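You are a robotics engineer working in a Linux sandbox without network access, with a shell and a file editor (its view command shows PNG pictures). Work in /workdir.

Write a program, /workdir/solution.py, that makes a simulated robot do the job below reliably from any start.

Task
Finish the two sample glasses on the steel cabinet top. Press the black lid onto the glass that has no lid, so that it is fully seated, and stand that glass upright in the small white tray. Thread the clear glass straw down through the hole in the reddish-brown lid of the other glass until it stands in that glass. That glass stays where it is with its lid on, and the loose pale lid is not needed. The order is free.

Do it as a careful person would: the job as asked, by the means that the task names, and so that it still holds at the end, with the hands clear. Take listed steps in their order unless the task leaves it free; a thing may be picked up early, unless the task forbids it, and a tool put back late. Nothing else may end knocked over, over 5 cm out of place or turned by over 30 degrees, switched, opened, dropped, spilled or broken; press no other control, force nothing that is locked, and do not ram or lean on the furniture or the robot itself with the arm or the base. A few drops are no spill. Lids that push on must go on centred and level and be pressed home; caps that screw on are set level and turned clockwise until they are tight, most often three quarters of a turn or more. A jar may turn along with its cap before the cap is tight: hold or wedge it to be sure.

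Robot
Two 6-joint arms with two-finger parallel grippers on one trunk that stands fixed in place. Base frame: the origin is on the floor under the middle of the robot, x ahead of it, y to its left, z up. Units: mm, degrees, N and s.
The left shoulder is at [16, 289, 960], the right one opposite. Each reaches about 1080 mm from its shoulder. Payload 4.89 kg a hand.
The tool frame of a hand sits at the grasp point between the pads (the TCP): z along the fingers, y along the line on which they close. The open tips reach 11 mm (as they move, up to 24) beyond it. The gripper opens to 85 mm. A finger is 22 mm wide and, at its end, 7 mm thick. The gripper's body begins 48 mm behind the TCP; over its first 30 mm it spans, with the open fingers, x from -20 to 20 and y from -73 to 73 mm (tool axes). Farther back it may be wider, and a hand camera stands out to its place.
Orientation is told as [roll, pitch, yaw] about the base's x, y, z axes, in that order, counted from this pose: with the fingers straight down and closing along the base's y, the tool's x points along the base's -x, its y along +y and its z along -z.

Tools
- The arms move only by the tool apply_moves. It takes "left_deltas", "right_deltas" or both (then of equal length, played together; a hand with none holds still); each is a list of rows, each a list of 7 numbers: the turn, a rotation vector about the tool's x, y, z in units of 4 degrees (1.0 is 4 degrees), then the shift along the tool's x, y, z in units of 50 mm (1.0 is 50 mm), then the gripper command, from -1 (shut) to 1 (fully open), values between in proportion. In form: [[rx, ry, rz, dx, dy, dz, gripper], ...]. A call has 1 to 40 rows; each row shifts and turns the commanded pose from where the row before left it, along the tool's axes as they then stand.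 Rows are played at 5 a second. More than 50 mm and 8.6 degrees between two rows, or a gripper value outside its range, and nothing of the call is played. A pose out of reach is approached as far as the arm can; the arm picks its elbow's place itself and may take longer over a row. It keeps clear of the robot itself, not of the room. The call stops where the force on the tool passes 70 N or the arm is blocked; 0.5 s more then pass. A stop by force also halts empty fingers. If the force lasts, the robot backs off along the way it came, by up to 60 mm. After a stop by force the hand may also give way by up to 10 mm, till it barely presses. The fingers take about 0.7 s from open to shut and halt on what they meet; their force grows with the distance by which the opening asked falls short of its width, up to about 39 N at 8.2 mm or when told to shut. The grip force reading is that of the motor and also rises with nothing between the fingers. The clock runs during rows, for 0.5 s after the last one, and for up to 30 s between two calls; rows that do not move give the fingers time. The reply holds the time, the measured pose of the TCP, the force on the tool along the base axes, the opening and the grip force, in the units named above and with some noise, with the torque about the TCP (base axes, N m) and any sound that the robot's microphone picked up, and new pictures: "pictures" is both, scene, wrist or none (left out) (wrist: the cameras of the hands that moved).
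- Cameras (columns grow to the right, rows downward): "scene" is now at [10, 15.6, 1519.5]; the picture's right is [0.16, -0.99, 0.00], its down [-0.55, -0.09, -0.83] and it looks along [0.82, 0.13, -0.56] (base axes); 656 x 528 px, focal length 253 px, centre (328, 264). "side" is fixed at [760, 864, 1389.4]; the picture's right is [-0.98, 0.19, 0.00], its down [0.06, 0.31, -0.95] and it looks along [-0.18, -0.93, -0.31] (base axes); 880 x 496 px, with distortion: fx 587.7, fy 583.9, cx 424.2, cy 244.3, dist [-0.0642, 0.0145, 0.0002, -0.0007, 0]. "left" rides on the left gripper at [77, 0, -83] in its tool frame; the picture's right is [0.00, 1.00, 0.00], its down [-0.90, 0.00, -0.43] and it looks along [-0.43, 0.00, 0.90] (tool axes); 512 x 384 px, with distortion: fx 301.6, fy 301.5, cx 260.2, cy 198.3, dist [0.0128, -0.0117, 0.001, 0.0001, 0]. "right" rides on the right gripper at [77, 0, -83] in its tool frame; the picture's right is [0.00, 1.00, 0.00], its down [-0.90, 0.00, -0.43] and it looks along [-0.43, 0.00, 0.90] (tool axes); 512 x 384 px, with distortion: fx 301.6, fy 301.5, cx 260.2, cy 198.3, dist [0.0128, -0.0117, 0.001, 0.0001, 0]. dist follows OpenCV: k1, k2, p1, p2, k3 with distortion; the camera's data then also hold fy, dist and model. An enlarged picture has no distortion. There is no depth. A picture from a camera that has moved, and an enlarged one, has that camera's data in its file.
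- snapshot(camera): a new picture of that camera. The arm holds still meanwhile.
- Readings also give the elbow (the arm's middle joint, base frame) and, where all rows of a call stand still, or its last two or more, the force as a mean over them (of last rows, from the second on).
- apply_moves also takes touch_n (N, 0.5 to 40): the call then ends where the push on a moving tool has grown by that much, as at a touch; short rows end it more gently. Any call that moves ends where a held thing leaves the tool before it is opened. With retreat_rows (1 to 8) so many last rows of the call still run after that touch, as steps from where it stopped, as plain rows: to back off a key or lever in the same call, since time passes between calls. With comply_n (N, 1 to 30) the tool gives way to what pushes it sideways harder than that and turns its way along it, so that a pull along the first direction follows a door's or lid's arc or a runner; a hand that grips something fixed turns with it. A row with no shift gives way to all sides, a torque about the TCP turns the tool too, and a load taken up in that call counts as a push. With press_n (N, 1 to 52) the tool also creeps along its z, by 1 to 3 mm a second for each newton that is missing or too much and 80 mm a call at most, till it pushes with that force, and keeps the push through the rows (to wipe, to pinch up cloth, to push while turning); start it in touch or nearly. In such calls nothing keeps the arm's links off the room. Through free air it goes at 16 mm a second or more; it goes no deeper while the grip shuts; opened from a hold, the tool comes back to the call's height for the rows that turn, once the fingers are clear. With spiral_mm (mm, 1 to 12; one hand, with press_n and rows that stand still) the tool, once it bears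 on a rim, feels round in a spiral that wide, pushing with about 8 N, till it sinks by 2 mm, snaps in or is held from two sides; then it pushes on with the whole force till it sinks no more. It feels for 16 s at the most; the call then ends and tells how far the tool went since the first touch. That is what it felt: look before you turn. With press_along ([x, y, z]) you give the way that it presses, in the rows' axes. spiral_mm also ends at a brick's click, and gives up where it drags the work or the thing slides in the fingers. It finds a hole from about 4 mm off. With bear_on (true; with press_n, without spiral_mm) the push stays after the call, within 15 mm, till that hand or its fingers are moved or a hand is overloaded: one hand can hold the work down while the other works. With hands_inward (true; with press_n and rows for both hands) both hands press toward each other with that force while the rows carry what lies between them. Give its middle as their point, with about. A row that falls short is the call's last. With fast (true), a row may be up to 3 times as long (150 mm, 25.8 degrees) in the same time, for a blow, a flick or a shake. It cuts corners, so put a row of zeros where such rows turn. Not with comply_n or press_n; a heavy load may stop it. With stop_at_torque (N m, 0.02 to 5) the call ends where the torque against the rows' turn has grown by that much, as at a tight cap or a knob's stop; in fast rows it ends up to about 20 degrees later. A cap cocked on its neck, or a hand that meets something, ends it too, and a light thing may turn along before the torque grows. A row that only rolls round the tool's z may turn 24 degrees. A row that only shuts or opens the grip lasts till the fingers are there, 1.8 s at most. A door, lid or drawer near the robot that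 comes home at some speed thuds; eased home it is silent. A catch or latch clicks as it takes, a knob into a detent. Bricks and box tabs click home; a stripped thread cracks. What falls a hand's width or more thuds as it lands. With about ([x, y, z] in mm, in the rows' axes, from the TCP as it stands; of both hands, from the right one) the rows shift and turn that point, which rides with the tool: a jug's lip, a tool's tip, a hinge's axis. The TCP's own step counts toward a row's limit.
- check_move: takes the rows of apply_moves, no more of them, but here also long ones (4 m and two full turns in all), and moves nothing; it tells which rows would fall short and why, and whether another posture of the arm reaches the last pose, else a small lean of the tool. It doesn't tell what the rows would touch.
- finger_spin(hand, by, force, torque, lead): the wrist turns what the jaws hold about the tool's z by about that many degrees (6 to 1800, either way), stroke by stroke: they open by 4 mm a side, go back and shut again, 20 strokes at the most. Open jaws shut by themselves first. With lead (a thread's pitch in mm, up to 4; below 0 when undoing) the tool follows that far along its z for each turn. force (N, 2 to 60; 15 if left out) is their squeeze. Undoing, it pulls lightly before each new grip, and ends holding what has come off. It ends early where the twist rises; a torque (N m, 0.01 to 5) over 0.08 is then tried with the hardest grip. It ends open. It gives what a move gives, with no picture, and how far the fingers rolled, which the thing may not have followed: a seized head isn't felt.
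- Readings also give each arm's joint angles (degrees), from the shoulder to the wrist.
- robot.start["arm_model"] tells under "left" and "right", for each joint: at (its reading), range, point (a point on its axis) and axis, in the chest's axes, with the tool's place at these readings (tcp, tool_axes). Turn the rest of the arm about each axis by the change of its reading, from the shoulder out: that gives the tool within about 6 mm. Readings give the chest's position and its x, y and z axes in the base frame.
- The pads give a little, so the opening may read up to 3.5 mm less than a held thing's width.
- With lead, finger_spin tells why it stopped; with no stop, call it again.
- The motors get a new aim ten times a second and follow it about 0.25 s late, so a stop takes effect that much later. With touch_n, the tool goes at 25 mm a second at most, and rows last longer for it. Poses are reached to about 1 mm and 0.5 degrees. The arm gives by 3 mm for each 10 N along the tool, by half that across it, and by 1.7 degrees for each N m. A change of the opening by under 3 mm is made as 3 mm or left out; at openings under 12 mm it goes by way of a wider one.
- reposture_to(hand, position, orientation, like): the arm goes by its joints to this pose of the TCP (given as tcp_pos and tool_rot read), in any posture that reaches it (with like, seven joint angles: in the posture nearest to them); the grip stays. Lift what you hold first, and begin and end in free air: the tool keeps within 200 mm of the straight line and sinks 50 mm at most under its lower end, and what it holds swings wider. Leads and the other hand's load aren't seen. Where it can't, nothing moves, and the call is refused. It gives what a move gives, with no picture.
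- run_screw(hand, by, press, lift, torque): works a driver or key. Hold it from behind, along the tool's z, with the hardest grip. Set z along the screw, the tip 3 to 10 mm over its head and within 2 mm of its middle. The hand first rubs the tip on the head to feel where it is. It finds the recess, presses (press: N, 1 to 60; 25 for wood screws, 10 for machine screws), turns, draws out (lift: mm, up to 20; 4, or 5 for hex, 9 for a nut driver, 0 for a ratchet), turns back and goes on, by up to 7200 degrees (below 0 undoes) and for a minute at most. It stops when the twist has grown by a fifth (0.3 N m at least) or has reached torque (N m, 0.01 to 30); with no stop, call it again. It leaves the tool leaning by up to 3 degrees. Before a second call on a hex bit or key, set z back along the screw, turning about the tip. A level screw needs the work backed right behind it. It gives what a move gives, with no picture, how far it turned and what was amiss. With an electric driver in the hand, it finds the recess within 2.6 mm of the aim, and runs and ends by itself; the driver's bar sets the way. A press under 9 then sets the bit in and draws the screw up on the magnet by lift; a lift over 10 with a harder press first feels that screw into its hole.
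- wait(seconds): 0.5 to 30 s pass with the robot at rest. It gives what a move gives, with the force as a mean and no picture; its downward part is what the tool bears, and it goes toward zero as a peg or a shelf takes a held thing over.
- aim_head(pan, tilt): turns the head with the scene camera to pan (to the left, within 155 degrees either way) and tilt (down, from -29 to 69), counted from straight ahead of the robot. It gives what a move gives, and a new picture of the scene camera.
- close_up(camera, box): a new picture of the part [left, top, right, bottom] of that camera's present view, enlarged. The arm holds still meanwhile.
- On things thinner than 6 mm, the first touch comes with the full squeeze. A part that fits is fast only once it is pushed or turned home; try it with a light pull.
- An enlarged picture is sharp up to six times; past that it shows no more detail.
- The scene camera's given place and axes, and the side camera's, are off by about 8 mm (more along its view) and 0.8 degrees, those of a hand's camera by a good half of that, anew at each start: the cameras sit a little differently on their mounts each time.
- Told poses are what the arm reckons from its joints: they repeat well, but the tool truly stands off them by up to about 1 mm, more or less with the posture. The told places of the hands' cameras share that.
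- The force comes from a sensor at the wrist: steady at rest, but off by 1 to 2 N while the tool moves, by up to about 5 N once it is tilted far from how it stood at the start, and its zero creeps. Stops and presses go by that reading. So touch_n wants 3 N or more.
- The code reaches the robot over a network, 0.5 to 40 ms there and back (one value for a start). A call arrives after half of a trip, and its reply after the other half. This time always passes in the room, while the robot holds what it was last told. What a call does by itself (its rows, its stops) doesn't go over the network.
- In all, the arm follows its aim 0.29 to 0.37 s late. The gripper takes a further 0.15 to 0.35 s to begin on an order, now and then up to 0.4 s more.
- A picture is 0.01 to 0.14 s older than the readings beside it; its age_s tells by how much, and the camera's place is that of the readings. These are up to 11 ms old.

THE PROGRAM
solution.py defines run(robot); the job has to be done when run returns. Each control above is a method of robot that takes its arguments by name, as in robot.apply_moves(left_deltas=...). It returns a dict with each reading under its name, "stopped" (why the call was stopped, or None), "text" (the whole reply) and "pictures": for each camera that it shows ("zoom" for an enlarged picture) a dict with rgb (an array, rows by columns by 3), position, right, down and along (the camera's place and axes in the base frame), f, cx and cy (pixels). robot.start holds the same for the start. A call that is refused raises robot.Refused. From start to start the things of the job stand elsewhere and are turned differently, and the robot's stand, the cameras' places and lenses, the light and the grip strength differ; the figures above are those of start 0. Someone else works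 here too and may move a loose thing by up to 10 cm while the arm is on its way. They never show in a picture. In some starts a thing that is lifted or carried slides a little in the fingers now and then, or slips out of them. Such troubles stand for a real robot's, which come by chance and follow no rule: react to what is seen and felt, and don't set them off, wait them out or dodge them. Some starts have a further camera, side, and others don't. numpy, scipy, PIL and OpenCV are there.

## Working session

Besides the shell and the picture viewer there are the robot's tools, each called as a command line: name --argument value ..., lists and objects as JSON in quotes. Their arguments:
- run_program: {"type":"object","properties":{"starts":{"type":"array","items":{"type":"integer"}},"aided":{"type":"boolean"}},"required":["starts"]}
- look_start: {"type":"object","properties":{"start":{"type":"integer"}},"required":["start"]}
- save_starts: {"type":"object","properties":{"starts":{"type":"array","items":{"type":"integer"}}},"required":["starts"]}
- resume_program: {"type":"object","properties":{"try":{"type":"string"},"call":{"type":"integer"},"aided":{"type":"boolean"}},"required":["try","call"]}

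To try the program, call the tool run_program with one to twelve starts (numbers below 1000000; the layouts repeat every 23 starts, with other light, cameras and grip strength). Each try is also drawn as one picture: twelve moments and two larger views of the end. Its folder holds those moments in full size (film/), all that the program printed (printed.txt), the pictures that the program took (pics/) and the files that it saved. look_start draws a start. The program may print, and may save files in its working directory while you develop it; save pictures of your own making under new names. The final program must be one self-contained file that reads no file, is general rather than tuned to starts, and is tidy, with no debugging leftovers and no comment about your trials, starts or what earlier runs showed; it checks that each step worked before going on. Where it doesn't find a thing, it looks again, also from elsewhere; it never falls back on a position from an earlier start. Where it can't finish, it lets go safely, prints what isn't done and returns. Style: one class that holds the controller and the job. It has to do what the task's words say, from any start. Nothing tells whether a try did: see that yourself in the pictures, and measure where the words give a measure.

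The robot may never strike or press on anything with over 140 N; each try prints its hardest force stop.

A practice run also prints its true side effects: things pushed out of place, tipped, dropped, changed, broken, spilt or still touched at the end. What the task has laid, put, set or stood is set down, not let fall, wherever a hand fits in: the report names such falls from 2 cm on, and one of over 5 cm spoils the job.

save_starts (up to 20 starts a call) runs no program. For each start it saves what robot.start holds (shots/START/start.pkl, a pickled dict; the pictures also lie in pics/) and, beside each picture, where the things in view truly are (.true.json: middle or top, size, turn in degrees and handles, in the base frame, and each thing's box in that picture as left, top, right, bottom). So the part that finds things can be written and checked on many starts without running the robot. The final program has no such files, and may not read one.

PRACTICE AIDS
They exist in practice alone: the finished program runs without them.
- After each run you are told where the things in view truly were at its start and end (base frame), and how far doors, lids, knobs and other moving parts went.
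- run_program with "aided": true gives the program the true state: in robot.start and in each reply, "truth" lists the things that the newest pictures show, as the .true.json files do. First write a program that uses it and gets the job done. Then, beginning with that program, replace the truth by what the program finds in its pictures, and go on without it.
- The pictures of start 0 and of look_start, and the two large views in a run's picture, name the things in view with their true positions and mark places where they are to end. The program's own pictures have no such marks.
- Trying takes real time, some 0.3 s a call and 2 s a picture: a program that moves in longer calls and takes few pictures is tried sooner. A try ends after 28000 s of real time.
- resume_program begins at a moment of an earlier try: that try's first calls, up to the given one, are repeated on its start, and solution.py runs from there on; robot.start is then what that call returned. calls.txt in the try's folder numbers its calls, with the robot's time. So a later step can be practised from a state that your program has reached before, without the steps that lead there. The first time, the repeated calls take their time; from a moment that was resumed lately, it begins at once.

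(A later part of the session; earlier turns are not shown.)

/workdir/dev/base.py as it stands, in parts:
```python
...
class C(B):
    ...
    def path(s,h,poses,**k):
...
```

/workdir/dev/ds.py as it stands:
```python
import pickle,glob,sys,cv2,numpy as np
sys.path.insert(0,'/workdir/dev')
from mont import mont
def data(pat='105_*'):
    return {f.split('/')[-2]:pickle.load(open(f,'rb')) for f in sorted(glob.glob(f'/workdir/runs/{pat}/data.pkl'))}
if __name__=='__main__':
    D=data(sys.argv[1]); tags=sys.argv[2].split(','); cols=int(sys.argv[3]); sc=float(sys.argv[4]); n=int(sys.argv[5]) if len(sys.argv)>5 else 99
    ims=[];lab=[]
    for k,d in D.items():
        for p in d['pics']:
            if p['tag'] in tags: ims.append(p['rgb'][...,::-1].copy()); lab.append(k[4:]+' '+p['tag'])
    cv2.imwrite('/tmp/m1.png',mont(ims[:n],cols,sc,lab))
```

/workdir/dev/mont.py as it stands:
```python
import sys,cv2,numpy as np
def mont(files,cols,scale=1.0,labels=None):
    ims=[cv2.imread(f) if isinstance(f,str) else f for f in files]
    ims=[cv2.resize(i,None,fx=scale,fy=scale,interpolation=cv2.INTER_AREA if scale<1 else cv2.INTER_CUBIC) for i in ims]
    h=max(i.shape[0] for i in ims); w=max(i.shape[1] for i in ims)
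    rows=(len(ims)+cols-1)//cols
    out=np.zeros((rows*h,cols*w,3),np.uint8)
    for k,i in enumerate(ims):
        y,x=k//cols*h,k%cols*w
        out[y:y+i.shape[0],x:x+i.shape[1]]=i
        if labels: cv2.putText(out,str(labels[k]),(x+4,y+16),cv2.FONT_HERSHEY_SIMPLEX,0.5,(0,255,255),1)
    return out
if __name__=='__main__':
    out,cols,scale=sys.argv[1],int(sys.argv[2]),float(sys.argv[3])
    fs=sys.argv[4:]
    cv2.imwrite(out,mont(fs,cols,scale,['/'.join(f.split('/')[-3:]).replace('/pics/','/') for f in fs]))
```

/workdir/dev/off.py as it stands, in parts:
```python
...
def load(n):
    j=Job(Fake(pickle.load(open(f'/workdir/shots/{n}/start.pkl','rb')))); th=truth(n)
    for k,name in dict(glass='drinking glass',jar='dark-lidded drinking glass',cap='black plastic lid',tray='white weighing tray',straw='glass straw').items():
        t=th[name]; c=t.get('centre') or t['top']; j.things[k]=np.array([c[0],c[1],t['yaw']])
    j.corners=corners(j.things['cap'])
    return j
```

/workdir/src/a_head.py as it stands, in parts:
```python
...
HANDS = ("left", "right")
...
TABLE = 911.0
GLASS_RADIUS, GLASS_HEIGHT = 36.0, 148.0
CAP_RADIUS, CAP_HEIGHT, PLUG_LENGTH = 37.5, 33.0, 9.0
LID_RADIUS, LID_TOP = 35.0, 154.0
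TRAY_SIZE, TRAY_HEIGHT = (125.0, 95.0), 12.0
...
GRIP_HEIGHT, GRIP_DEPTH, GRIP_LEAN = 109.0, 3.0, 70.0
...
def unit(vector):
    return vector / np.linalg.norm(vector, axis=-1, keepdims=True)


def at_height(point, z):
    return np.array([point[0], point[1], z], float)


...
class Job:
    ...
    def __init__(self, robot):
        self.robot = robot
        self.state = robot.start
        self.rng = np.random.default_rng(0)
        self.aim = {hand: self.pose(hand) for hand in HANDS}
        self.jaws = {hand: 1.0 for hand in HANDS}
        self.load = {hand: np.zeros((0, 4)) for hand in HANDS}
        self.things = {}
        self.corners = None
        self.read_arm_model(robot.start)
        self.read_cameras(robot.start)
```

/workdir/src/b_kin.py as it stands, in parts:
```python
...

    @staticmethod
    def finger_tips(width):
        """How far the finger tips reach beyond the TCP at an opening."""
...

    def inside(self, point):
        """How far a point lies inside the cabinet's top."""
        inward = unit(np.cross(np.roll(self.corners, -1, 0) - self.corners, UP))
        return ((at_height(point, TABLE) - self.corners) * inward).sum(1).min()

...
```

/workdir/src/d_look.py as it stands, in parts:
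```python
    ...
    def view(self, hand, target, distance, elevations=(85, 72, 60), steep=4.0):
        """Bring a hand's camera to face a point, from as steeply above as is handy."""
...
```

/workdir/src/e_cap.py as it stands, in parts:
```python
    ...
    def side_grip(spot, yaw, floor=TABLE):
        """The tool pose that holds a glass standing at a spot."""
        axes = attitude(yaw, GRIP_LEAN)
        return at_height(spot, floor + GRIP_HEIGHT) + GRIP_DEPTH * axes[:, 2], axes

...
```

View /tmp/m2.png

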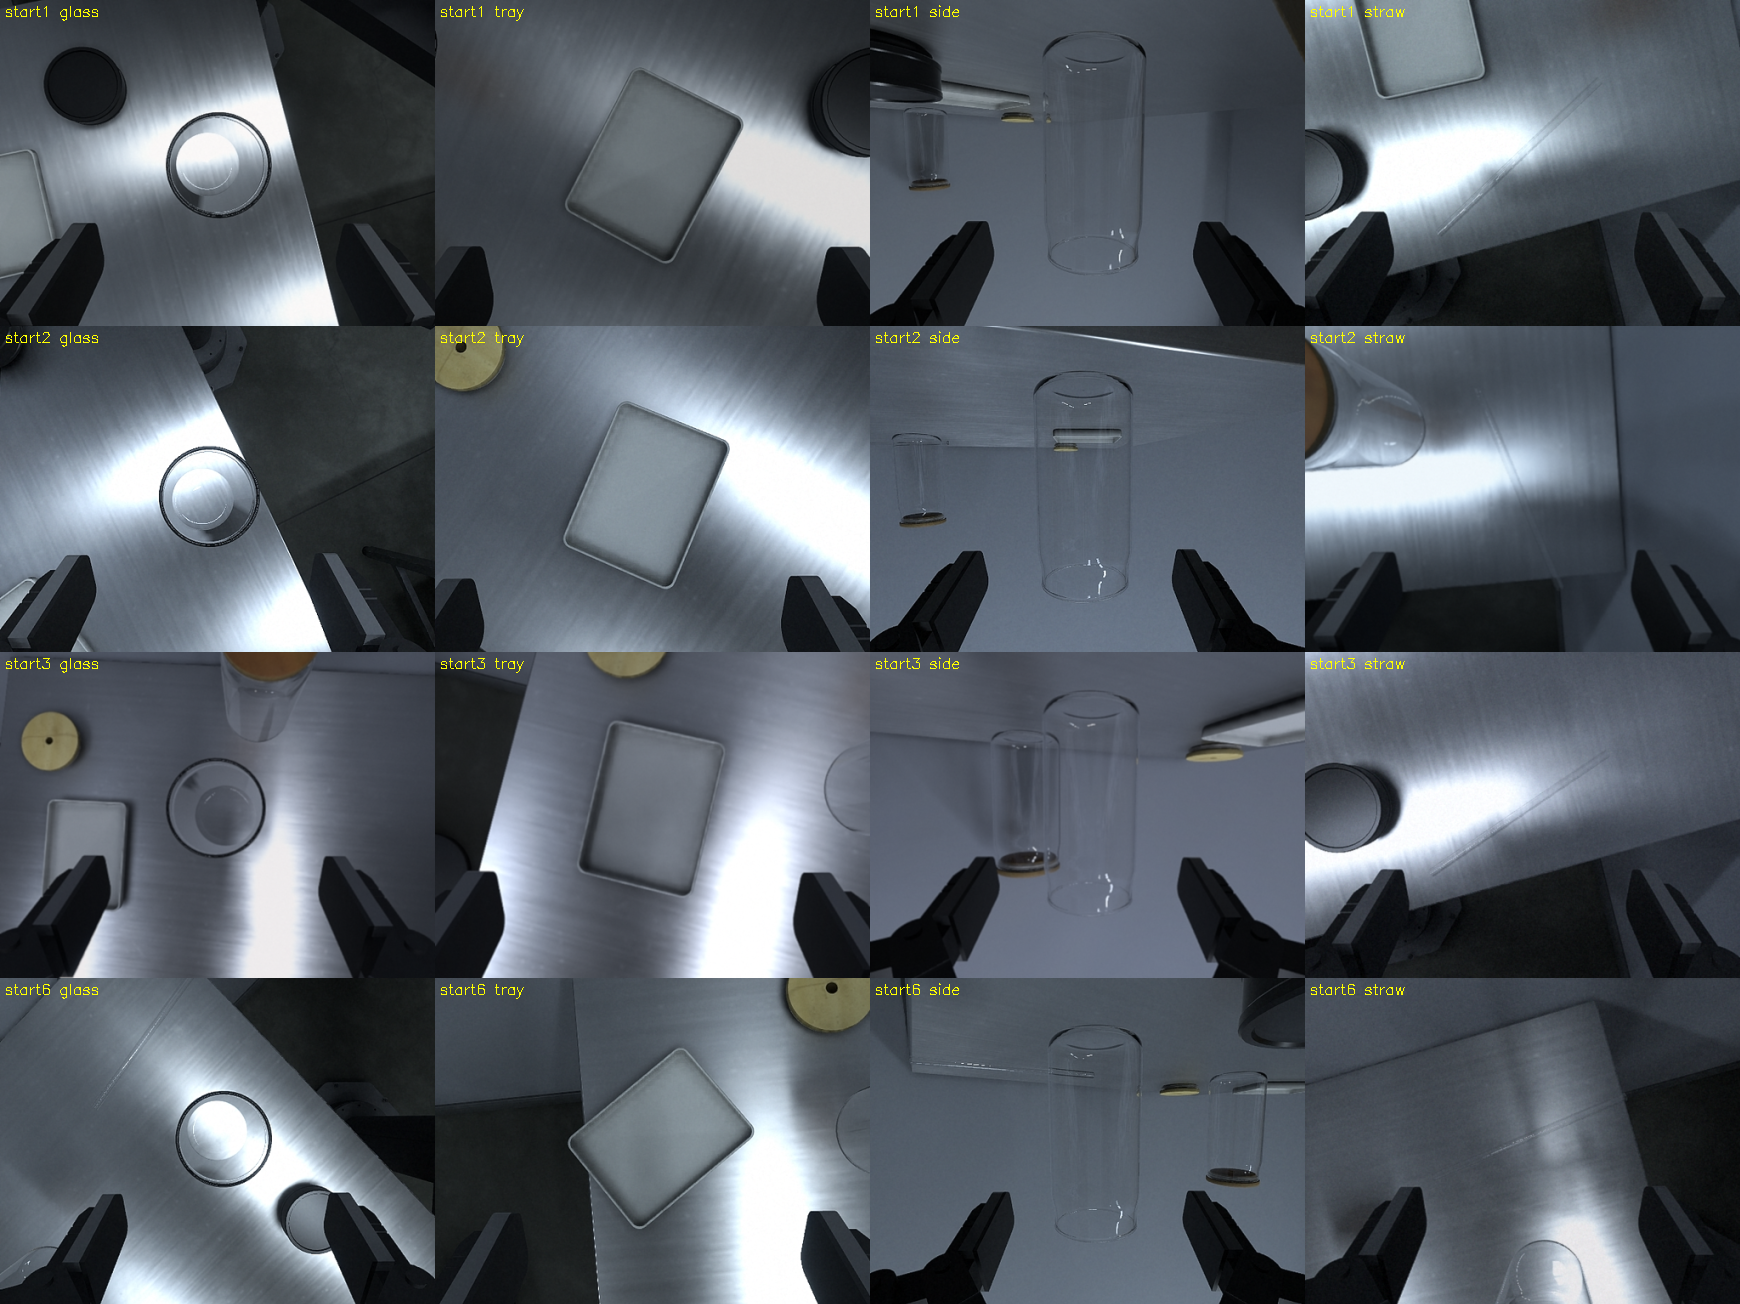

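View /tmp/m1.png

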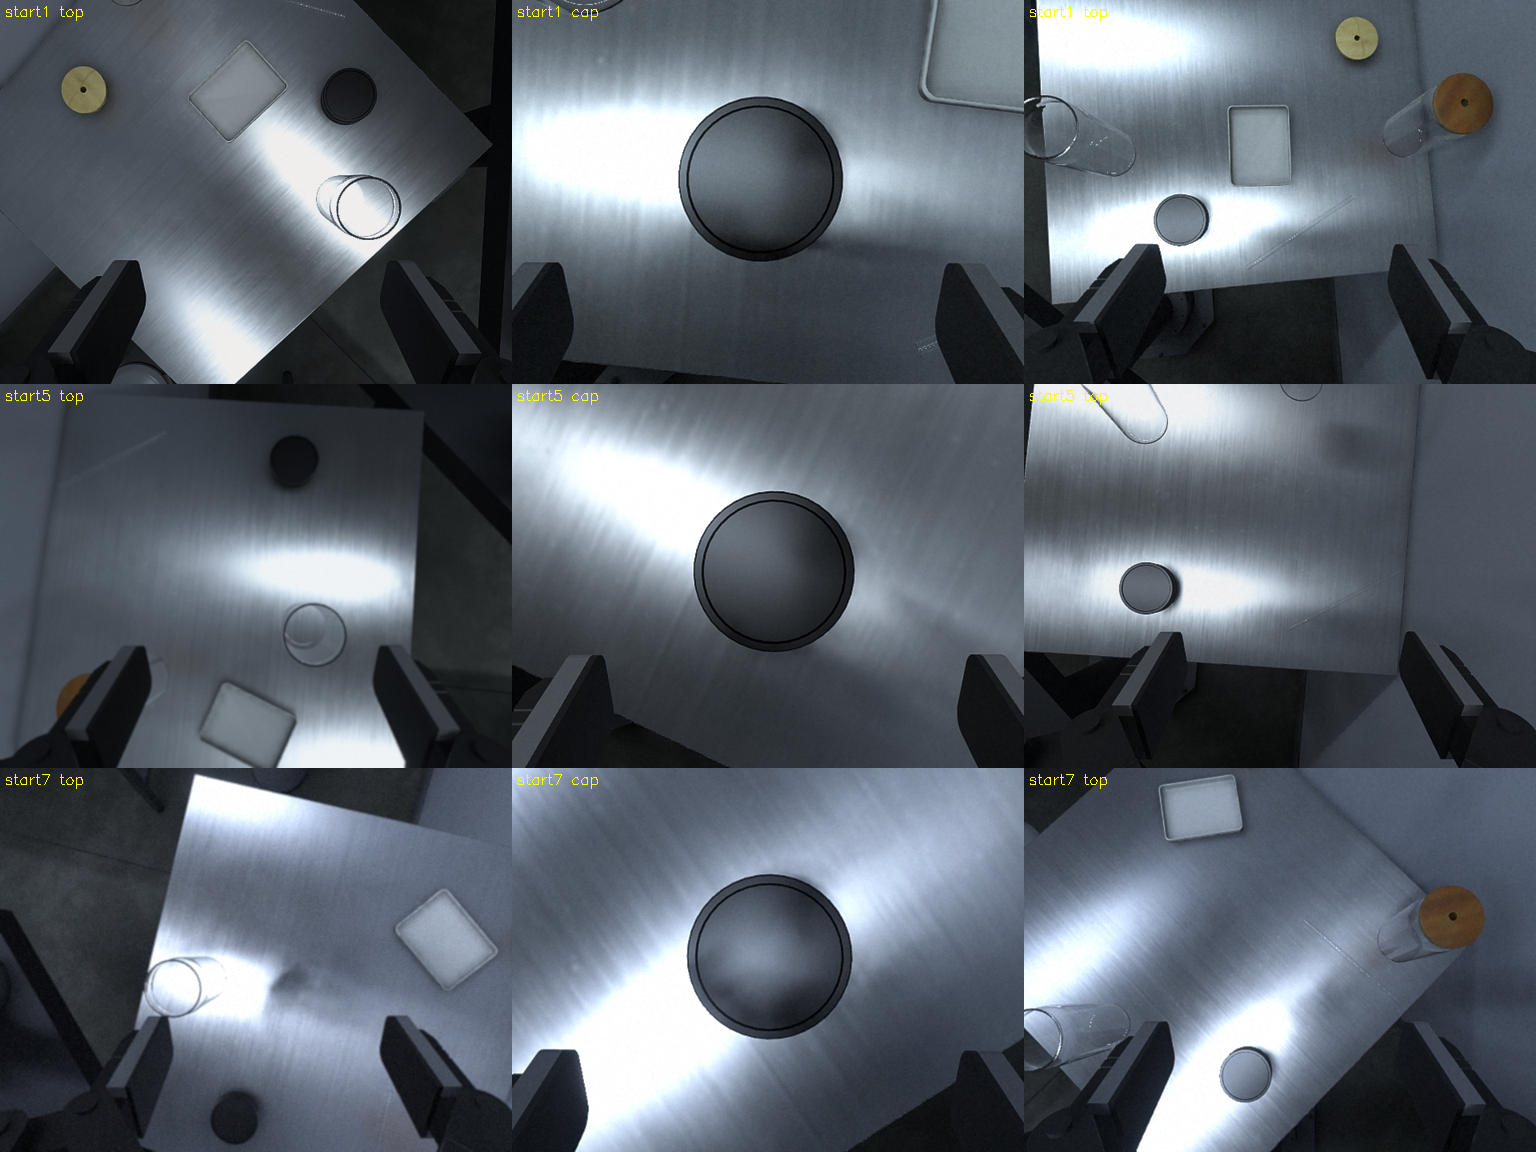

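```bash
cd /workdir && sed -i 's/\bTABLE\b/self.top/g' src/b_kin.py src/e_cap.py && python - <<'E'
s=open('/workdir/src/a_head.py').read()
s=s.replace("        self.corners = None\n","        self.top, self.corners = TABLE, None\n")
open('/workdir/src/a_head.py','w').write(s)
s=open('/workdir/src/e_cap.py').read()
s=s.replace('''    @staticmethod
    def side_grip(spot, yaw, floor=self.top):''','''    def side_grip(self, spot, yaw):''').replace("floor + GRIP_HEIGHT","self.top + GRIP_HEIGHT")
open('/workdir/src/e_cap.py','w').write(s)
E
cat > src/d_see.py <<'E'
    # ------------------------------------------------------------------ pictures

    def eye(self, picture, trim=None):
        """Where the camera of a picture truly stood, and its axes."""
        trim = self.trim[picture["camera"]] if trim is None else trim
        frame = picture["frame"]
        return picture["place"] + frame @ trim[:3], frame @ Rotation.from_rotvec(trim[3:], True).as_matrix()

    def pixels(self, picture, points):
        place, frame = self.eye(picture)
        seen = (points - place) @ frame
        return picture["f"] * seen[..., :2] / np.maximum(seen[..., 2:], 1) + picture["centre"] - 0.5

    def sample(self, picture, points):
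        """The colours that a picture shows at a grid of points, and which of the points are in plain view."""
        where = self.pixels(picture, points).astype(np.float32)
        rgb = picture["rgb"].astype(np.float32)
        pitch = np.median(np.linalg.norm(np.diff(where[::9], axis=1), axis=-1))
        if pitch > 1.2:
            rgb = cv2.GaussianBlur(rgb, (0, 0), 0.45 * pitch)
        shown = (where > 0).all(-1) & (where < np.array(rgb.shape[1::-1]) - 1).all(-1)
        return cv2.remap(rgb, where, None, cv2.INTER_LINEAR, borderMode=cv2.BORDER_REPLICATE), shown

    def chart(self, picture, middle, z, reach, grain):
        """A picture laid flat at a height, x down the rows and y along them: points, colours, what is in view."""
        steps = np.arange(-round(reach / grain), round(reach / grain) + 1) * grain
        x, y = np.meshgrid(middle[0] + steps, middle[1] + steps, indexing="ij")
        points = np.stack([x, y, np.full_like(x, z)], -1)
        return points, *self.sample(picture, points)

    @staticmethod
    def brightness(rgb):
        return np.log(rgb.mean(-1) + 8)

    @staticmethod
    def warmth(rgb):
        """How orange and how yellow the colours are."""
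        red, green, blue = np.moveaxis(rgb / (rgb.mean(-1, keepdims=True) + 8), -1, 0)
        return np.minimum(red - blue, 3 * (red - green)), np.minimum(green - blue, 3 * (green - red) + 0.8)

    def edges(self, rgb, shown, blur=1.0):
        """Edge directions as doubled angles, of length up to 1 where an edge stands out from the grain."""
        light = cv2.GaussianBlur(self.brightness(rgb), (0, 0), 0.7)
        down, across = np.gradient(light)
        tensor = (down + 1j * across) ** 2 * shown
        tensor = ndimage.gaussian_filter(tensor, blur)
        grain = np.median(np.abs(tensor[shown])) if shown.any() else 1.0
        return tensor / (np.abs(tensor) + 12 * grain + 1e-6)

    @staticmethod
    def correlate(image, kernel):
        """The real part of an image's correlation with a kernel."""
        return sum(cv2.filter2D(part(image).astype(np.float32), -1, part(kernel).astype(np.float32),
                                borderType=cv2.BORDER_CONSTANT) for part in (np.real, np.imag))

    @staticmethod
    def offsets_within(radius, grain):
        """The cells of a square kernel as complex offsets in mm."""
        steps = np.arange(-np.ceil(radius / grain), np.ceil(radius / grain) + 1) * grain
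        return steps[:, None] + 1j * steps[None, :]

    def ring(self, radius, grain):
        """Kernel that meets the edges of a circle."""
        cells = self.offsets_within(radius + 3 * grain, grain)
        weight = np.exp(-0.5 * ((np.abs(cells) - radius) / (0.7 * grain)) ** 2)
        return weight / weight.sum() * np.exp(2j * np.angle(cells))

    def disc(self, radius, grain):
        """Kernel that sets a disc against its surroundings."""
        cells = np.abs(self.offsets_within(1.3 * radius, grain))
        inner, outer = cells < radius, (cells > radius) & (cells < 1.3 * radius)
        return inner / inner.sum() - outer / outer.sum()

    @staticmethod
    def peak(points, score):
        """The place (between cells) and the height of a score's highest peak."""
        row, column = np.unravel_index(np.argmax(score[1:-1, 1:-1]), np.array(score.shape) - 2) + np.ones(2, int)
        place = points[row, column].copy()
        for step, (a, b, c) in ((points[1, 0] - points[0, 0], score[row - 1:row + 2, column]),
                                (points[0, 1] - points[0, 0], score[row, column - 1:column + 2])):
            place += step * np.clip(0.5 * (c - a) / max(2 * b - a - c, 1e-9), -0.5, 0.5)
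        return place, float(score[row, column])

    def vacant(self, points, name):
        """Which points lie on the cabinet, away from the other known things."""
        free = self.inside(points) > -25 if self.corners is not None else np.ones(points.shape[:-1], bool)
        for other in ("jar", "glass", "cap", "spare"):
            if other != name and other in self.things:
                free &= np.linalg.norm(points[..., :2] - self.things[other][:2], axis=-1) > 45
        return free

    def spot_lid(self, picture, near, reach, name):
        """Place and score of the reddish lid ("jar"), the pale lid ("spare") or the black cap, by colour."""
        height, radius = {"jar": (LID_TOP - 2, LID_RADIUS), "spare": (12, LID_RADIUS), "cap": (22, CAP_RADIUS + 4)}[name]
        points, rgb, shown = self.chart(picture, near, self.top + height, reach + 50, 2.0)
        if name == "cap":
            light = self.brightness(rgb)
            ground = np.median(light[shown & self.vacant(points, name)])
            hue = np.where(self.inside(points) > 0, np.clip(ground - light, 0, 1), 0.3) / 2
        else:
            hue = np.clip(self.warmth(rgb)[name == "spare"], 0, 0.5)
        return self.peak(points, self.correlate(hue * shown, self.disc(radius, 2.0)) * self.vacant(points, name))

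    def spot_hole(self, picture, near, reach):
        """The middle of the hole in the reddish lid, or None."""
        lid, score = self.spot_lid(picture, near, reach, "jar")
        if score < 0.15:
            return None
        points, rgb, shown = self.chart(picture, lid, self.top + LID_TOP, 14, 0.2)
        colour = cv2.GaussianBlur(rgb[..., 0] - rgb[..., 2], (0, 0), 1.0)
        lack = np.clip((0.8 - colour / max(np.median(colour), 1)) / 0.3, 0, 1)
        rough, score = self.peak(points, self.correlate(lack, self.disc(HOLE_RADIUS, 0.2)))
        lack *= np.linalg.norm(points - rough, axis=-1) < HOLE_RADIUS + 1.5
        if score < 0.45 or not shown.all():
            return None
        return (points * lack[..., None]).sum((0, 1)) / lack.sum()

    def spot_round(self, picture, near, reach, name):
        """Place and score of the open glass or the cap, by the circles on it."""
        circles = {"glass": ((GLASS_HEIGHT - 1, 32.6, 0.6), (2, 33.0, 0.4)),
                   "cap": ((CAP_HEIGHT - 1, 37.0, 0.5), (CAP_HEIGHT - 1, 33.3, 0.5))}[name]
        for grain in (1.5, 0.5):
            score = 0
            for height, radius, share in circles:
                points, rgb, shown = self.chart(picture, near, self.top + height, reach + 42, grain)
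                score += share * self.correlate(self.edges(rgb, shown, 1 / grain ** 0.5), self.ring(radius, grain))
            score *= self.vacant(points, name) & (np.abs(points[..., :2] - near[:2]).max(-1) < reach)
            near, best = self.peak(points, score)
            reach = 4
            if grain == 1.5:
                found = best
        return near, found

    def spot_tray(self, picture, near, reach, yaws=np.arange(0, 180, 3.0), grain=2.0):
        """Place with heading, and score, of the tray, by its rim."""
        points, rgb, shown = self.chart(picture, near, self.top + TRAY_HEIGHT - 1, reach + 85, grain)
        edges, free = self.edges(rgb, shown, 1.2 / grain ** 0.5), self.vacant(points, "tray")
        free &= np.abs(points[..., :2] - near[:2]).max(-1) < reach
        found = []
        for yaw in yaws:
            cells = self.offsets_within(80, grain) * np.exp(-1j * np.radians(yaw))
            along, across = np.abs(cells.real) - TRAY_SIZE[0] / 2 + 2, np.abs(cells.imag) - TRAY_SIZE[1] / 2 + 2
            ends, sides = (np.exp(-0.5 * (a / grain) ** 2) * (b < -6) for a, b in ((along, across), (across, along)))
            kernel = (ends / ends.sum() - sides / sides.sum()) * np.exp(2j * np.radians(yaw)) / 2
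            place, score = self.peak(points, self.correlate(edges, kernel) * free)
            found.append((score, *place[:2], yaw))
        score, *place = max(found)
        if grain == 2.0:
            place, _ = self.spot_tray(picture, np.array(place), 6, place[2] + np.arange(-3, 3.1, 1.0), 0.8)
        return np.array(place), score

    def fit_cameras(self, sightings):
        """Find the hand cameras' true mounts and the hole's place from sightings (picture, point) of the hole."""
        rays = [unit((point - self.eye(picture)[0]) @ self.eye(picture)[1]) for picture, point in sightings]

        def misses(values):
            out = [values[3:] / np.tile([4, 4, 4, 0.5, 0.5, 0.5], 2), [(values[2] - TABLE - LID_TOP) / 10]]
            for (picture, _), ray in zip(sightings, rays):
                place, frame = self.eye(picture, values[3:].reshape(2, 6)[HANDS.index(picture["camera"])])
                out.append(np.cross(values[:3] - place, frame @ ray) / 0.4)
            return np.concatenate(out)

        fit = optimize.least_squares(misses, np.r_[sightings[0][1], np.zeros(12)])
        self.trim.update(zip(HANDS, fit.x[3:].reshape(2, 6)))
        return fit.x[:3], 0.4 * np.linalg.norm(fit.fun[13:].reshape(-1, 3), axis=1).max()

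E
python - <<'E'
s=open('/workdir/src/a_head.py').read()
s=s.replace("LID_RADIUS, LID_TOP = 35.0, 154.0","LID_RADIUS, LID_TOP, HOLE_RADIUS = 35.0, 154.0, 4.85")
open('/workdir/src/a_head.py','w').write(s)
s=open('/workdir/src/b_kin.py').read()
s=s.replace('''    def inside(self, point):
        """How far a point lies inside the cabinet's top."""''','''    def inside(self, points):
        """How far points lie inside the cabinet's top."""''').replace("return ((at_height(point, self.top) - self.corners) * inward).sum(1).min()","return (points @ inward.T - (self.corners * inward).sum(1)).min(-1)")
open('/workdir/src/b_kin.py','w').write(s)
E
cat > dev/v1.py <<'E'
import sys,time; sys.path.insert(0,'/workdir/dev')
from off import *
from ds import data
for k,d in data(sys.argv[1]).items():
    n=int(k.split('start')[1]); j=load(n); T=j.things; j.things={}
    P=lambda tag:[p for p in d['pics'] if p['tag']==tag]
    S=[(p,j.spot_hole(p,T['jar'],60)) for p in P('jar')]
    hole,miss=j.fit_cameras([s for s in S if s[1] is not None])
    print(k,'n',sum(s[1] is not None for s in S),'hole',hole-[*T['jar'][:2],1065],'miss %.2f'%miss,j.trim['left'],j.trim['right'])
    out=[]; h=P('head')[0]; mid=np.array([650,50,911.])
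    for name in ('jar','spare','cap'):
        p,s=j.spot_lid(h,mid,450,name); j.things[name]=p; out.append('%s %s %.2f'%(name,(p-T[name])[:2] if name in T else p[:2],s))
    p,s=j.spot_round(h,mid,420,'glass'); out.append('glass %s %.2f'%((p-T['glass'])[:2],s))
    p,s=j.spot_tray(h,mid,420); e=p-T['tray']; e[2]=(e[2]+90)%180-90; out.append('tray %s %.2f'%(e,s))
    print('   head',*out); out=[]
    for tag,name in (('glass','glass'),('side','glass'),('cap','cap')):
        p,s=j.spot_round(P(tag)[0],T[name]+[20,-10,0],120,name); out.append('%s %s %.2f'%(tag,(p-T[name])[:2],s))
    p,s=j.spot_tray(P('tray')[0],T['tray']+[20,10,0],120); e=p-T['tray']; e[2]=(e[2]+90)%180-90; out.append('tray %s %.2f'%(e,s))
    print('   hand',*out)
E
time python dev/v1.py '105_*'
```

```text
105_start1 n 10 hole [ 0.1 -0.6  0.1] miss 0.91 [-1.2 -0.9 -0.4 -0.1 -0.1 -0. ] [ 3.   5.8  0.3  0.1 -0.1  0. ]
   head jar [41.3  0.2] 0.35 spare [918.6  -7.4] 0.20 cap [19.3  8.3] 0.34 glass [13.8 14.5] 0.62 tray [14.7  8.6  0. ] 0.89
   hand glass [ 0.2 -3.8] 0.65 side [-11.5  -1.3] 0.55 cap [-0.7 -0.8] 0.80 tray [ 0.5 -4.2 -1. ] 0.76
105_start13 n 10 hole [ 1.4 -0.   0.4] miss 0.63 [-2.8 -2.9  0.1 -0.2 -0.  -0. ] [ 1.1 -0.5  0.2  0.1  0.2 -0. ]
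   head jar [16.8  8.1] 0.41 spare [907.8  77.5] 0.19 cap [9.8 4.8] 0.36 glass [8.6 2.3] 0.68 tray [4.4 7.3 0. ] 0.92
   hand glass [ 1.5 -2.1] 0.64 side [-0.   0.7] 0.32 cap [ 1.1 -0.2] 0.79 tray [2.7 0.4 0. ] 0.69
105_start2 n 10 hole [ 0.8  0.4 -0.3] miss 0.60 [ 3.3 -5.2  0.  -0.3  0.6  0. ] [ 4.1 -1.4  0.5 -0.2 -0.1  0. ]
   head jar [14.6 -2.6] 0.43 spare [979.4 -21. ] 0.20 cap [17.4 -0.1] 0.34 glass [19.9  1.8] 0.66 tray [10.9 -2.4 -2. ] 0.87
   hand glass [-2.  -1.2] 0.66 side [-0.7  0.1] 0.53 cap [1. 0.] 0.83 tray [ 1.3 -0.6  0. ] 0.76
105_start3 n 10 hole [-0.6 -0.4  1.5] miss 1.50 [ 0.2  1.6  1.2 -0.7  0.2 -0. ] [-0.6  3.  -0.3  0.4  0.7  0.2]
   head jar [17.7 -5.1] 0.40 spare [984.3  63.6] 0.21 cap [ 9.3 -7.2] 0.36 glass [13.  -5.4] 0.60 tray [ 4.8 -1.7  0. ] 0.85
   hand glass [2.7 0.2] 0.68 side [ 1.4 -1.5] 0.32 cap [-1.4 -1.3] 0.86 tray [ 1.1 -1.6  0. ] 0.73
105_start5 n 10 hole [-0.8 -0.4  1.3] miss 0.45 [ 0.  -1.6 -0.1  0.1 -0.4 -0. ] [-3.6  3.7  0.7  0.3 -0.1 -0. ]
   head jar [ 3.4 -9.5] 0.44 spare [986.4 137.4] 0.19 cap [  5.8 -11.1] 0.36 glass [  4.5 -10.3] 0.72 tray [  1.6 -13.3   0. ] 0.74
   hand glass [-1.4 -1.8] 0.64 side [-4.6  0.2] 0.46 cap [-1.2 -0.3] 0.86 tray [ 0.9 -3.1  1. ] 0.59
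105_start6 n 10 hole [-0.1 -0.2  0.5] miss 0.47 [-3.1 -3.3  0.4 -0.8 -0.3  0. ] [-2.8  4.   0.2  0.1 -0.3 -0. ]
   head jar [22.3 14.3] 0.41 spare [895.   55.6] 0.21 cap [14.3 10.9] 0.35 glass [-206.3  103.3] 0.58 tray [10.9 13.8 -1. ] 0.75
   hand glass [ 0.1 -0.7] 0.72 side [6.9 0.2] 0.45 cap [1.  1.2] 0.82 tray [ 1.3 -0.6  0. ] 0.69
105_start7 n 10 hole [-1.7  0.4  1.1] miss 0.57 [-5.8  3.   0.1  0.2 -0.2  0. ] [-1.   1.5  0.1  0.   0.2 -0. ]
   head jar [ 10.7 -32. ] 0.40 spare [1006.5  -58. ] 0.19 cap [  9.5 -24.8] 0.36 glass [ 10.6 -21.9] 0.72 tray [  7.3 -33.2  -2. ] 0.89
   hand glass [ 0.2 -0.3] 0.67 side [-4.1 -6.4] 0.36 cap [-1.5  0.4] 0.79 tray [-0.3 -0.4  0. ] 0.57
105_start9 n 10 hole [ 1.2  0.8 -2.2] miss 1.18 [ 7.  -3.5  1.7  0.4  0.1 -0.2] [ 0.2 -2.8  0.5  0.5  0.4  0. ]
   head jar [-0.5  2.5] 0.45 spare [873.8 -23.9] 0.18 cap [ 5.1 -1.7] 0.36 glass [-0.2 -1. ] 0.72 tray [-6.9 -2.4 -1. ] 0.69
   hand glass [3.1 3.1] 0.76 side [3.1 6.5] 0.47 cap [-0.2 -1.1] 0.89 tray [2.2 1.  0. ] 0.62
real	0m21.740s
user	0m21.475s
sys	0m0.524s
```

```bash
cd /workdir; ls src dev; wc -l src/*; cat src/a_head.py src/b_kin.py
```

```text
dev:
aid.py
b.sh
base.py
ds.py
e1.py
h1.py
h2.py
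h3.py
h4.py
l1.py
l2.py
l3.py
l4.py
l5.py
m.png
mk.sh
mont.py
off.py
pl.py
r1.py
r2.py
r3.py
summ.py
tab.py
tables.json
top.py
v1.py

src:
a_head.py
b_kin.py
c_move.py
d_look.py
d_see.py
e_cap.py
   72 src/a_head.py
  130 src/b_kin.py
  149 src/c_move.py
   56 src/d_look.py
  166 src/d_see.py
   79 src/e_cap.py
  652 total
"""Cap the open glass and stand it in the tray; thread the straw into the lidded glass."""
import cv2
import numpy as np
from scipy import ndimage, optimize
from scipy.spatial.transform import Rotation

HANDS = ("left", "right")
UP = np.array([0.0, 0.0, 1.0])
DOWN = np.diag([-1.0, 1.0, -1.0])
MIRROR = np.array([1.0, -1.0, 1.0])

# Sizes of the work (mm).
TABLE = 911.0
GLASS_RADIUS, GLASS_HEIGHT = 36.0, 148.0
CAP_RADIUS, CAP_HEIGHT, PLUG_LENGTH = 37.5, 33.0, 9.0
LID_RADIUS, LID_TOP, HOLE_RADIUS = 35.0, 154.0, 4.85
TRAY_SIZE, TRAY_HEIGHT = (125.0, 95.0), 12.0
STRAW_LENGTH, STRAW_RADIUS = 200.0, 4.0

# How things are held: heights of the TCP over their feet, the tool's lean, and how high they are carried.
GRIP_HEIGHT, GRIP_DEPTH, GRIP_LEAN = 109.0, 3.0, 70.0
CAP_GRIP = 27.0
CARRY = 30.0


class Trouble(Exception):
    """A step did not work out."""


def turn(axis, degrees):
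    """Rotation matrix about a unit vector."""
    return Rotation.from_rotvec(np.radians(degrees) * np.asarray(axis, float)).as_matrix()


def attitude(yaw, lean=0.0, roll=0.0):
    """Tool axes: fingers down, leant `lean` toward the heading `yaw`, rolled about themselves."""
    return turn(UP, yaw) @ turn([0, 1, 0], -lean) @ DOWN @ turn(UP, roll)


def heading(degrees):
    """Level unit vector."""
    return np.array([np.cos(np.radians(degrees)), np.sin(np.radians(degrees)), 0.0])


def unit(vector):
    return vector / np.linalg.norm(vector, axis=-1, keepdims=True)


def at_height(point, z):
    return np.array([point[0], point[1], z], float)


def apart(a, b):
    """Level distance between two points."""
    return float(np.hypot(a[0] - b[0], a[1] - b[1]))


class Job:
    """The controller of both arms and the job that it does."""

    def __init__(self, robot):
        self.robot = robot
        self.state = robot.start
        self.rng = np.random.default_rng(0)
        self.aim = {hand: self.pose(hand) for hand in HANDS}
        self.jaws = {hand: 1.0 for hand in HANDS}
        self.load = {hand: np.zeros((0, 4)) for hand in HANDS}
        self.things = {}
        self.top, self.corners = TABLE, None
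        self.read_arm_model(robot.start)
        self.read_cameras(robot.start)

    # ------------------------------------------------------------------ kinematics

    def read_arm_model(self, start):
        """Link sizes of the right arm; the left one is its mirror image."""
        model = start["arm_model"]["right"]
        point, axis = np.array(model["point"]), np.array(model["axis"])
        across = axis[1]
        self.base = point[0] + start["chest position"]
        self.offsets = (point[[1, 3, 5]] - point[0]) @ across
        self.links = (np.linalg.norm(np.cross(point[3] - point[1], across)), np.linalg.norm(point[4] - point[3]),
                      abs((point[6] - point[5]) @ axis[5]), abs((model["tcp"] - point[5]) @ axis[6]))
        self.limits = np.delete(np.array(model["range"]), 2, axis=0)

    def solve(self, hand, places, axes):
        """Joint angles, spare travel (degrees) and arm spheres for a series of tool poses."""
        places, axes = np.reshape(places, (-1, 3)), np.reshape(axes, (-1, 3, 3))
        side = MIRROR if hand == "left" else np.ones(3)
        tool_x, tool_z = axes[:, :, 0] * side, axes[:, :, 2] * side
        upper, fore, link, tool = self.links
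        wrist = places * side - tool * tool_z - self.base
        spread = np.maximum(np.hypot(wrist[:, 0], wrist[:, 1]), self.offsets[2] + 1)
        pan = np.arctan2(wrist[:, 1], wrist[:, 0]) - np.arcsin(self.offsets[2] / spread)
        out = np.stack([np.cos(pan), np.sin(pan), 0 * pan], 1)
        across = np.cross(UP, out)
        bend = np.arccos(np.clip((tool_z * across).sum(1), -1, 1))
        pitch = np.arctan2(-(tool_z * out).sum(1), -tool_z[:, 2])
        ahead = np.cos(pitch)[:, None] * out - np.sin(pitch)[:, None] * UP
        knuckle = wrist - link * ahead
        reach, rise = (knuckle * out).sum(1), knuckle[:, 2]
        cosine = (reach ** 2 + rise ** 2 - upper ** 2 - fore ** 2) / (2 * upper * fore)
        elbow = np.arccos(np.clip(cosine, -1, 1))
        lift = np.arctan2(reach, rise) - np.arctan2(fore * np.sin(elbow), upper + fore * np.cos(elbow))
        roll = np.arctan2((tool_x * np.cross(ahead, tool_z)).sum(1), -(tool_x * ahead).sum(1))
        angles = np.degrees(np.stack([pan, lift, elbow, lift + elbow - pitch, bend, roll], 1))
        angles[:, 3] = (angles[:, 3] + 76) % 360 - 76
        spare = np.minimum(angles - self.limits[:, 0], self.limits[:, 1] - angles).min(1) - 4
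        spare = np.minimum.reduce([spare, angles[:, 2] - 16, angles[:, 4] - 14, (spread - 200) / 4])

        joint = upper * (np.sin(lift)[:, None] * out + np.cos(lift)[:, None] * UP)
        inner = (self.offsets[1] - self.offsets[2]) * across + knuckle
        limbs = [(self.offsets[0] * across, joint + self.offsets[0] * across, 6, 64),
                 (joint, inner, 8, 50), (inner - 20 * across, knuckle, 4, 47),
                 (knuckle - 20 * ahead, wrist, 3, 47), (wrist - 20 * tool_z, wrist + 125 * tool_z, 5, 45)]
        centres = np.concatenate([np.linspace(a, b, n, axis=1) for a, b, n, _ in limbs], 1)
        radii = np.concatenate([[r] * n for _, _, n, r in limbs])
        return angles, spare, (centres + self.base) * side, radii

    @staticmethod
    def finger_tips(width):
        """How far the finger tips reach beyond the TCP at an opening."""
        return 11 + 13 * np.sqrt(max(0.0, 1 - (width / 85) ** 2))

    def spheres(self, hand, places, axes, width=None, load=None):
        """Joint angles, spare travel and the spheres that cover arm, gripper, camera and load."""
        places, axes = np.reshape(places, (-1, 3)), np.reshape(axes, (-1, 3, 3))
        width = self.state[hand + "_grip_width"] if width is None else width
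        half, tip = width / 2, self.finger_tips(width)
        finger = [[6, half + 4, tip - 6, 6], [-6, half + 4, tip - 6, 6], [0, half + 3, tip - 22, 12],
                  [0, half + 9, tip - 45, 15], [0, 35 + half / 2, -60, 20], [0, 36, -85, 24]]
        body = [[0, 0, -75, 28], [0, 0, -105, 40], [80, 0, -93, 30], [55, 0, -115, 22]]
        parts = np.vstack([body, finger, finger * np.array([1, -1, 1, 1]),
                           self.load[hand] if load is None else load])
        angles, spare, centres, radii = self.solve(hand, places, axes)
        held = places[:, None] + np.einsum("nij,kj->nki", axes, parts[:, :3])
        return angles, spare, np.concatenate([centres, held], 1), np.concatenate([radii, parts[:, 3]])

    def posts(self, ignore):
        """The things on the cabinet and the robot's mast as upright cylinders (x, y, radius, top)."""
        posts = [[0.0, 0.0, 80.0, 1620.0]]
        shapes = {"glass": (GLASS_RADIUS + 2, GLASS_HEIGHT + CAP_HEIGHT - PLUG_LENGTH),
                  "jar": (GLASS_RADIUS, LID_TOP), "cap": (CAP_RADIUS, CAP_HEIGHT),
                  "spare": (LID_RADIUS, 15.0), "tray": (72.0, TRAY_HEIGHT),
                  "standing straw": (GLASS_RADIUS, STRAW_LENGTH + 10)}
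        for name, thing in self.things.items():
            if name in ignore:
                continue
            if name == "straw":
                posts += [[*(thing[:2] + s * heading(thing[2])[:2]), 10.0, self.top + 2 * STRAW_RADIUS]
                          for s in np.linspace(-92, 92, 11)]
            else:
                posts.append([thing[0], thing[1], shapes[name][0], self.top + shapes[name][1]])
        return np.array(posts)

    def inside(self, points):
        """How far points lie inside the cabinet's top."""
        inward = unit(np.cross(np.roll(self.corners, -1, 0) - self.corners, UP))
        return (points @ inward.T - (self.corners * inward).sum(1)).min(-1)

    def room(self, hand, places, axes, ignore=(), **hand_shape):
        """Joint angles and the least room (mm) around the arm at each pose; below 0 where it can't be."""
        angles, spare, centres, radii = self.spheres(hand, places, axes, **hand_shape)
        posts = self.posts(ignore)
        beside = np.linalg.norm(centres[:, :, None, :2] - posts[:, :2], axis=-1) - posts[:, 2]
        above = centres[:, :, None, 2] - posts[:, 3]
        gaps = np.hypot(np.maximum(beside, 0), np.maximum(above, 0)) + np.minimum(np.maximum(beside, above), 0)
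        gaps = gaps.min(2)
        floor = centres[:, :, 2] - self.top + (radii < 21) * (30 if "table" in ignore else 0)
        gaps = np.minimum(gaps, np.where(centres[:, :, 0] > 120, floor, np.inf))
        if self.corners is not None:
            normal = unit(np.cross(self.corners[3] - self.corners[2], UP))
            gaps = np.minimum(gaps, (centres - self.corners[2]) @ normal)
        own = np.linalg.norm(centres[:, 26:, None] - centres[:, None, :14], axis=-1) - radii[:14]
        gaps[:, 26:] = np.minimum(gaps[:, 26:], own.min(2) - 28)
        if "arm" not in ignore:
            other = HANDS[hand == "left"]
            _, _, others, sizes = self.spheres(other, *self.pose(other))
            near = np.linalg.norm(centres[:, :, None] - others[0], axis=-1) - sizes - 15 * (sizes > 25)
            gaps = np.minimum(gaps, near.min(2))
        return angles, np.minimum((gaps - radii).min(1), np.where(spare > 0, 15 + 2 * spare, spare - 1))

    @staticmethod
    def between(start, goal, step=30.0, degrees=6.0, about=np.zeros(3)):
        """Poses after `start` up to `goal`; the tool's point `about` goes in a straight line."""
        (p0, r0), (p1, r1) = start, goal
        swing = Rotation.from_matrix(r0.T @ r1).as_rotvec()
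        count = int(max(1, np.ceil(np.linalg.norm(p1 - p0) / step - 1e-6),
                        np.ceil(np.degrees(np.linalg.norm(swing)) / degrees - 1e-6)))
        share = np.arange(1, count + 1)[:, None] / count
        axes = r0 @ Rotation.from_rotvec(share * swing).as_matrix()
        a0, a1 = p0 + r0 @ about, p1 + r1 @ about
        return a0 + share * (a1 - a0) - axes @ about, axes

    def room_along(self, hand, poses, **options):
        """The least room on straight legs through the poses; below 0 where a joint would jump."""
        legs = [self.between(a, b, 20.0, 5.0) for a, b in zip(poses, poses[1:])]
        places = np.concatenate([[poses[0][0]]] + [leg[0] for leg in legs])
        axes = np.concatenate([[poses[0][1]]] + [leg[1] for leg in legs])
        angles, room = self.room(hand, places, axes, **options)
        return room.min() if np.abs(np.diff(angles, axis=0)).max(initial=0) < 25 else -100.0
```

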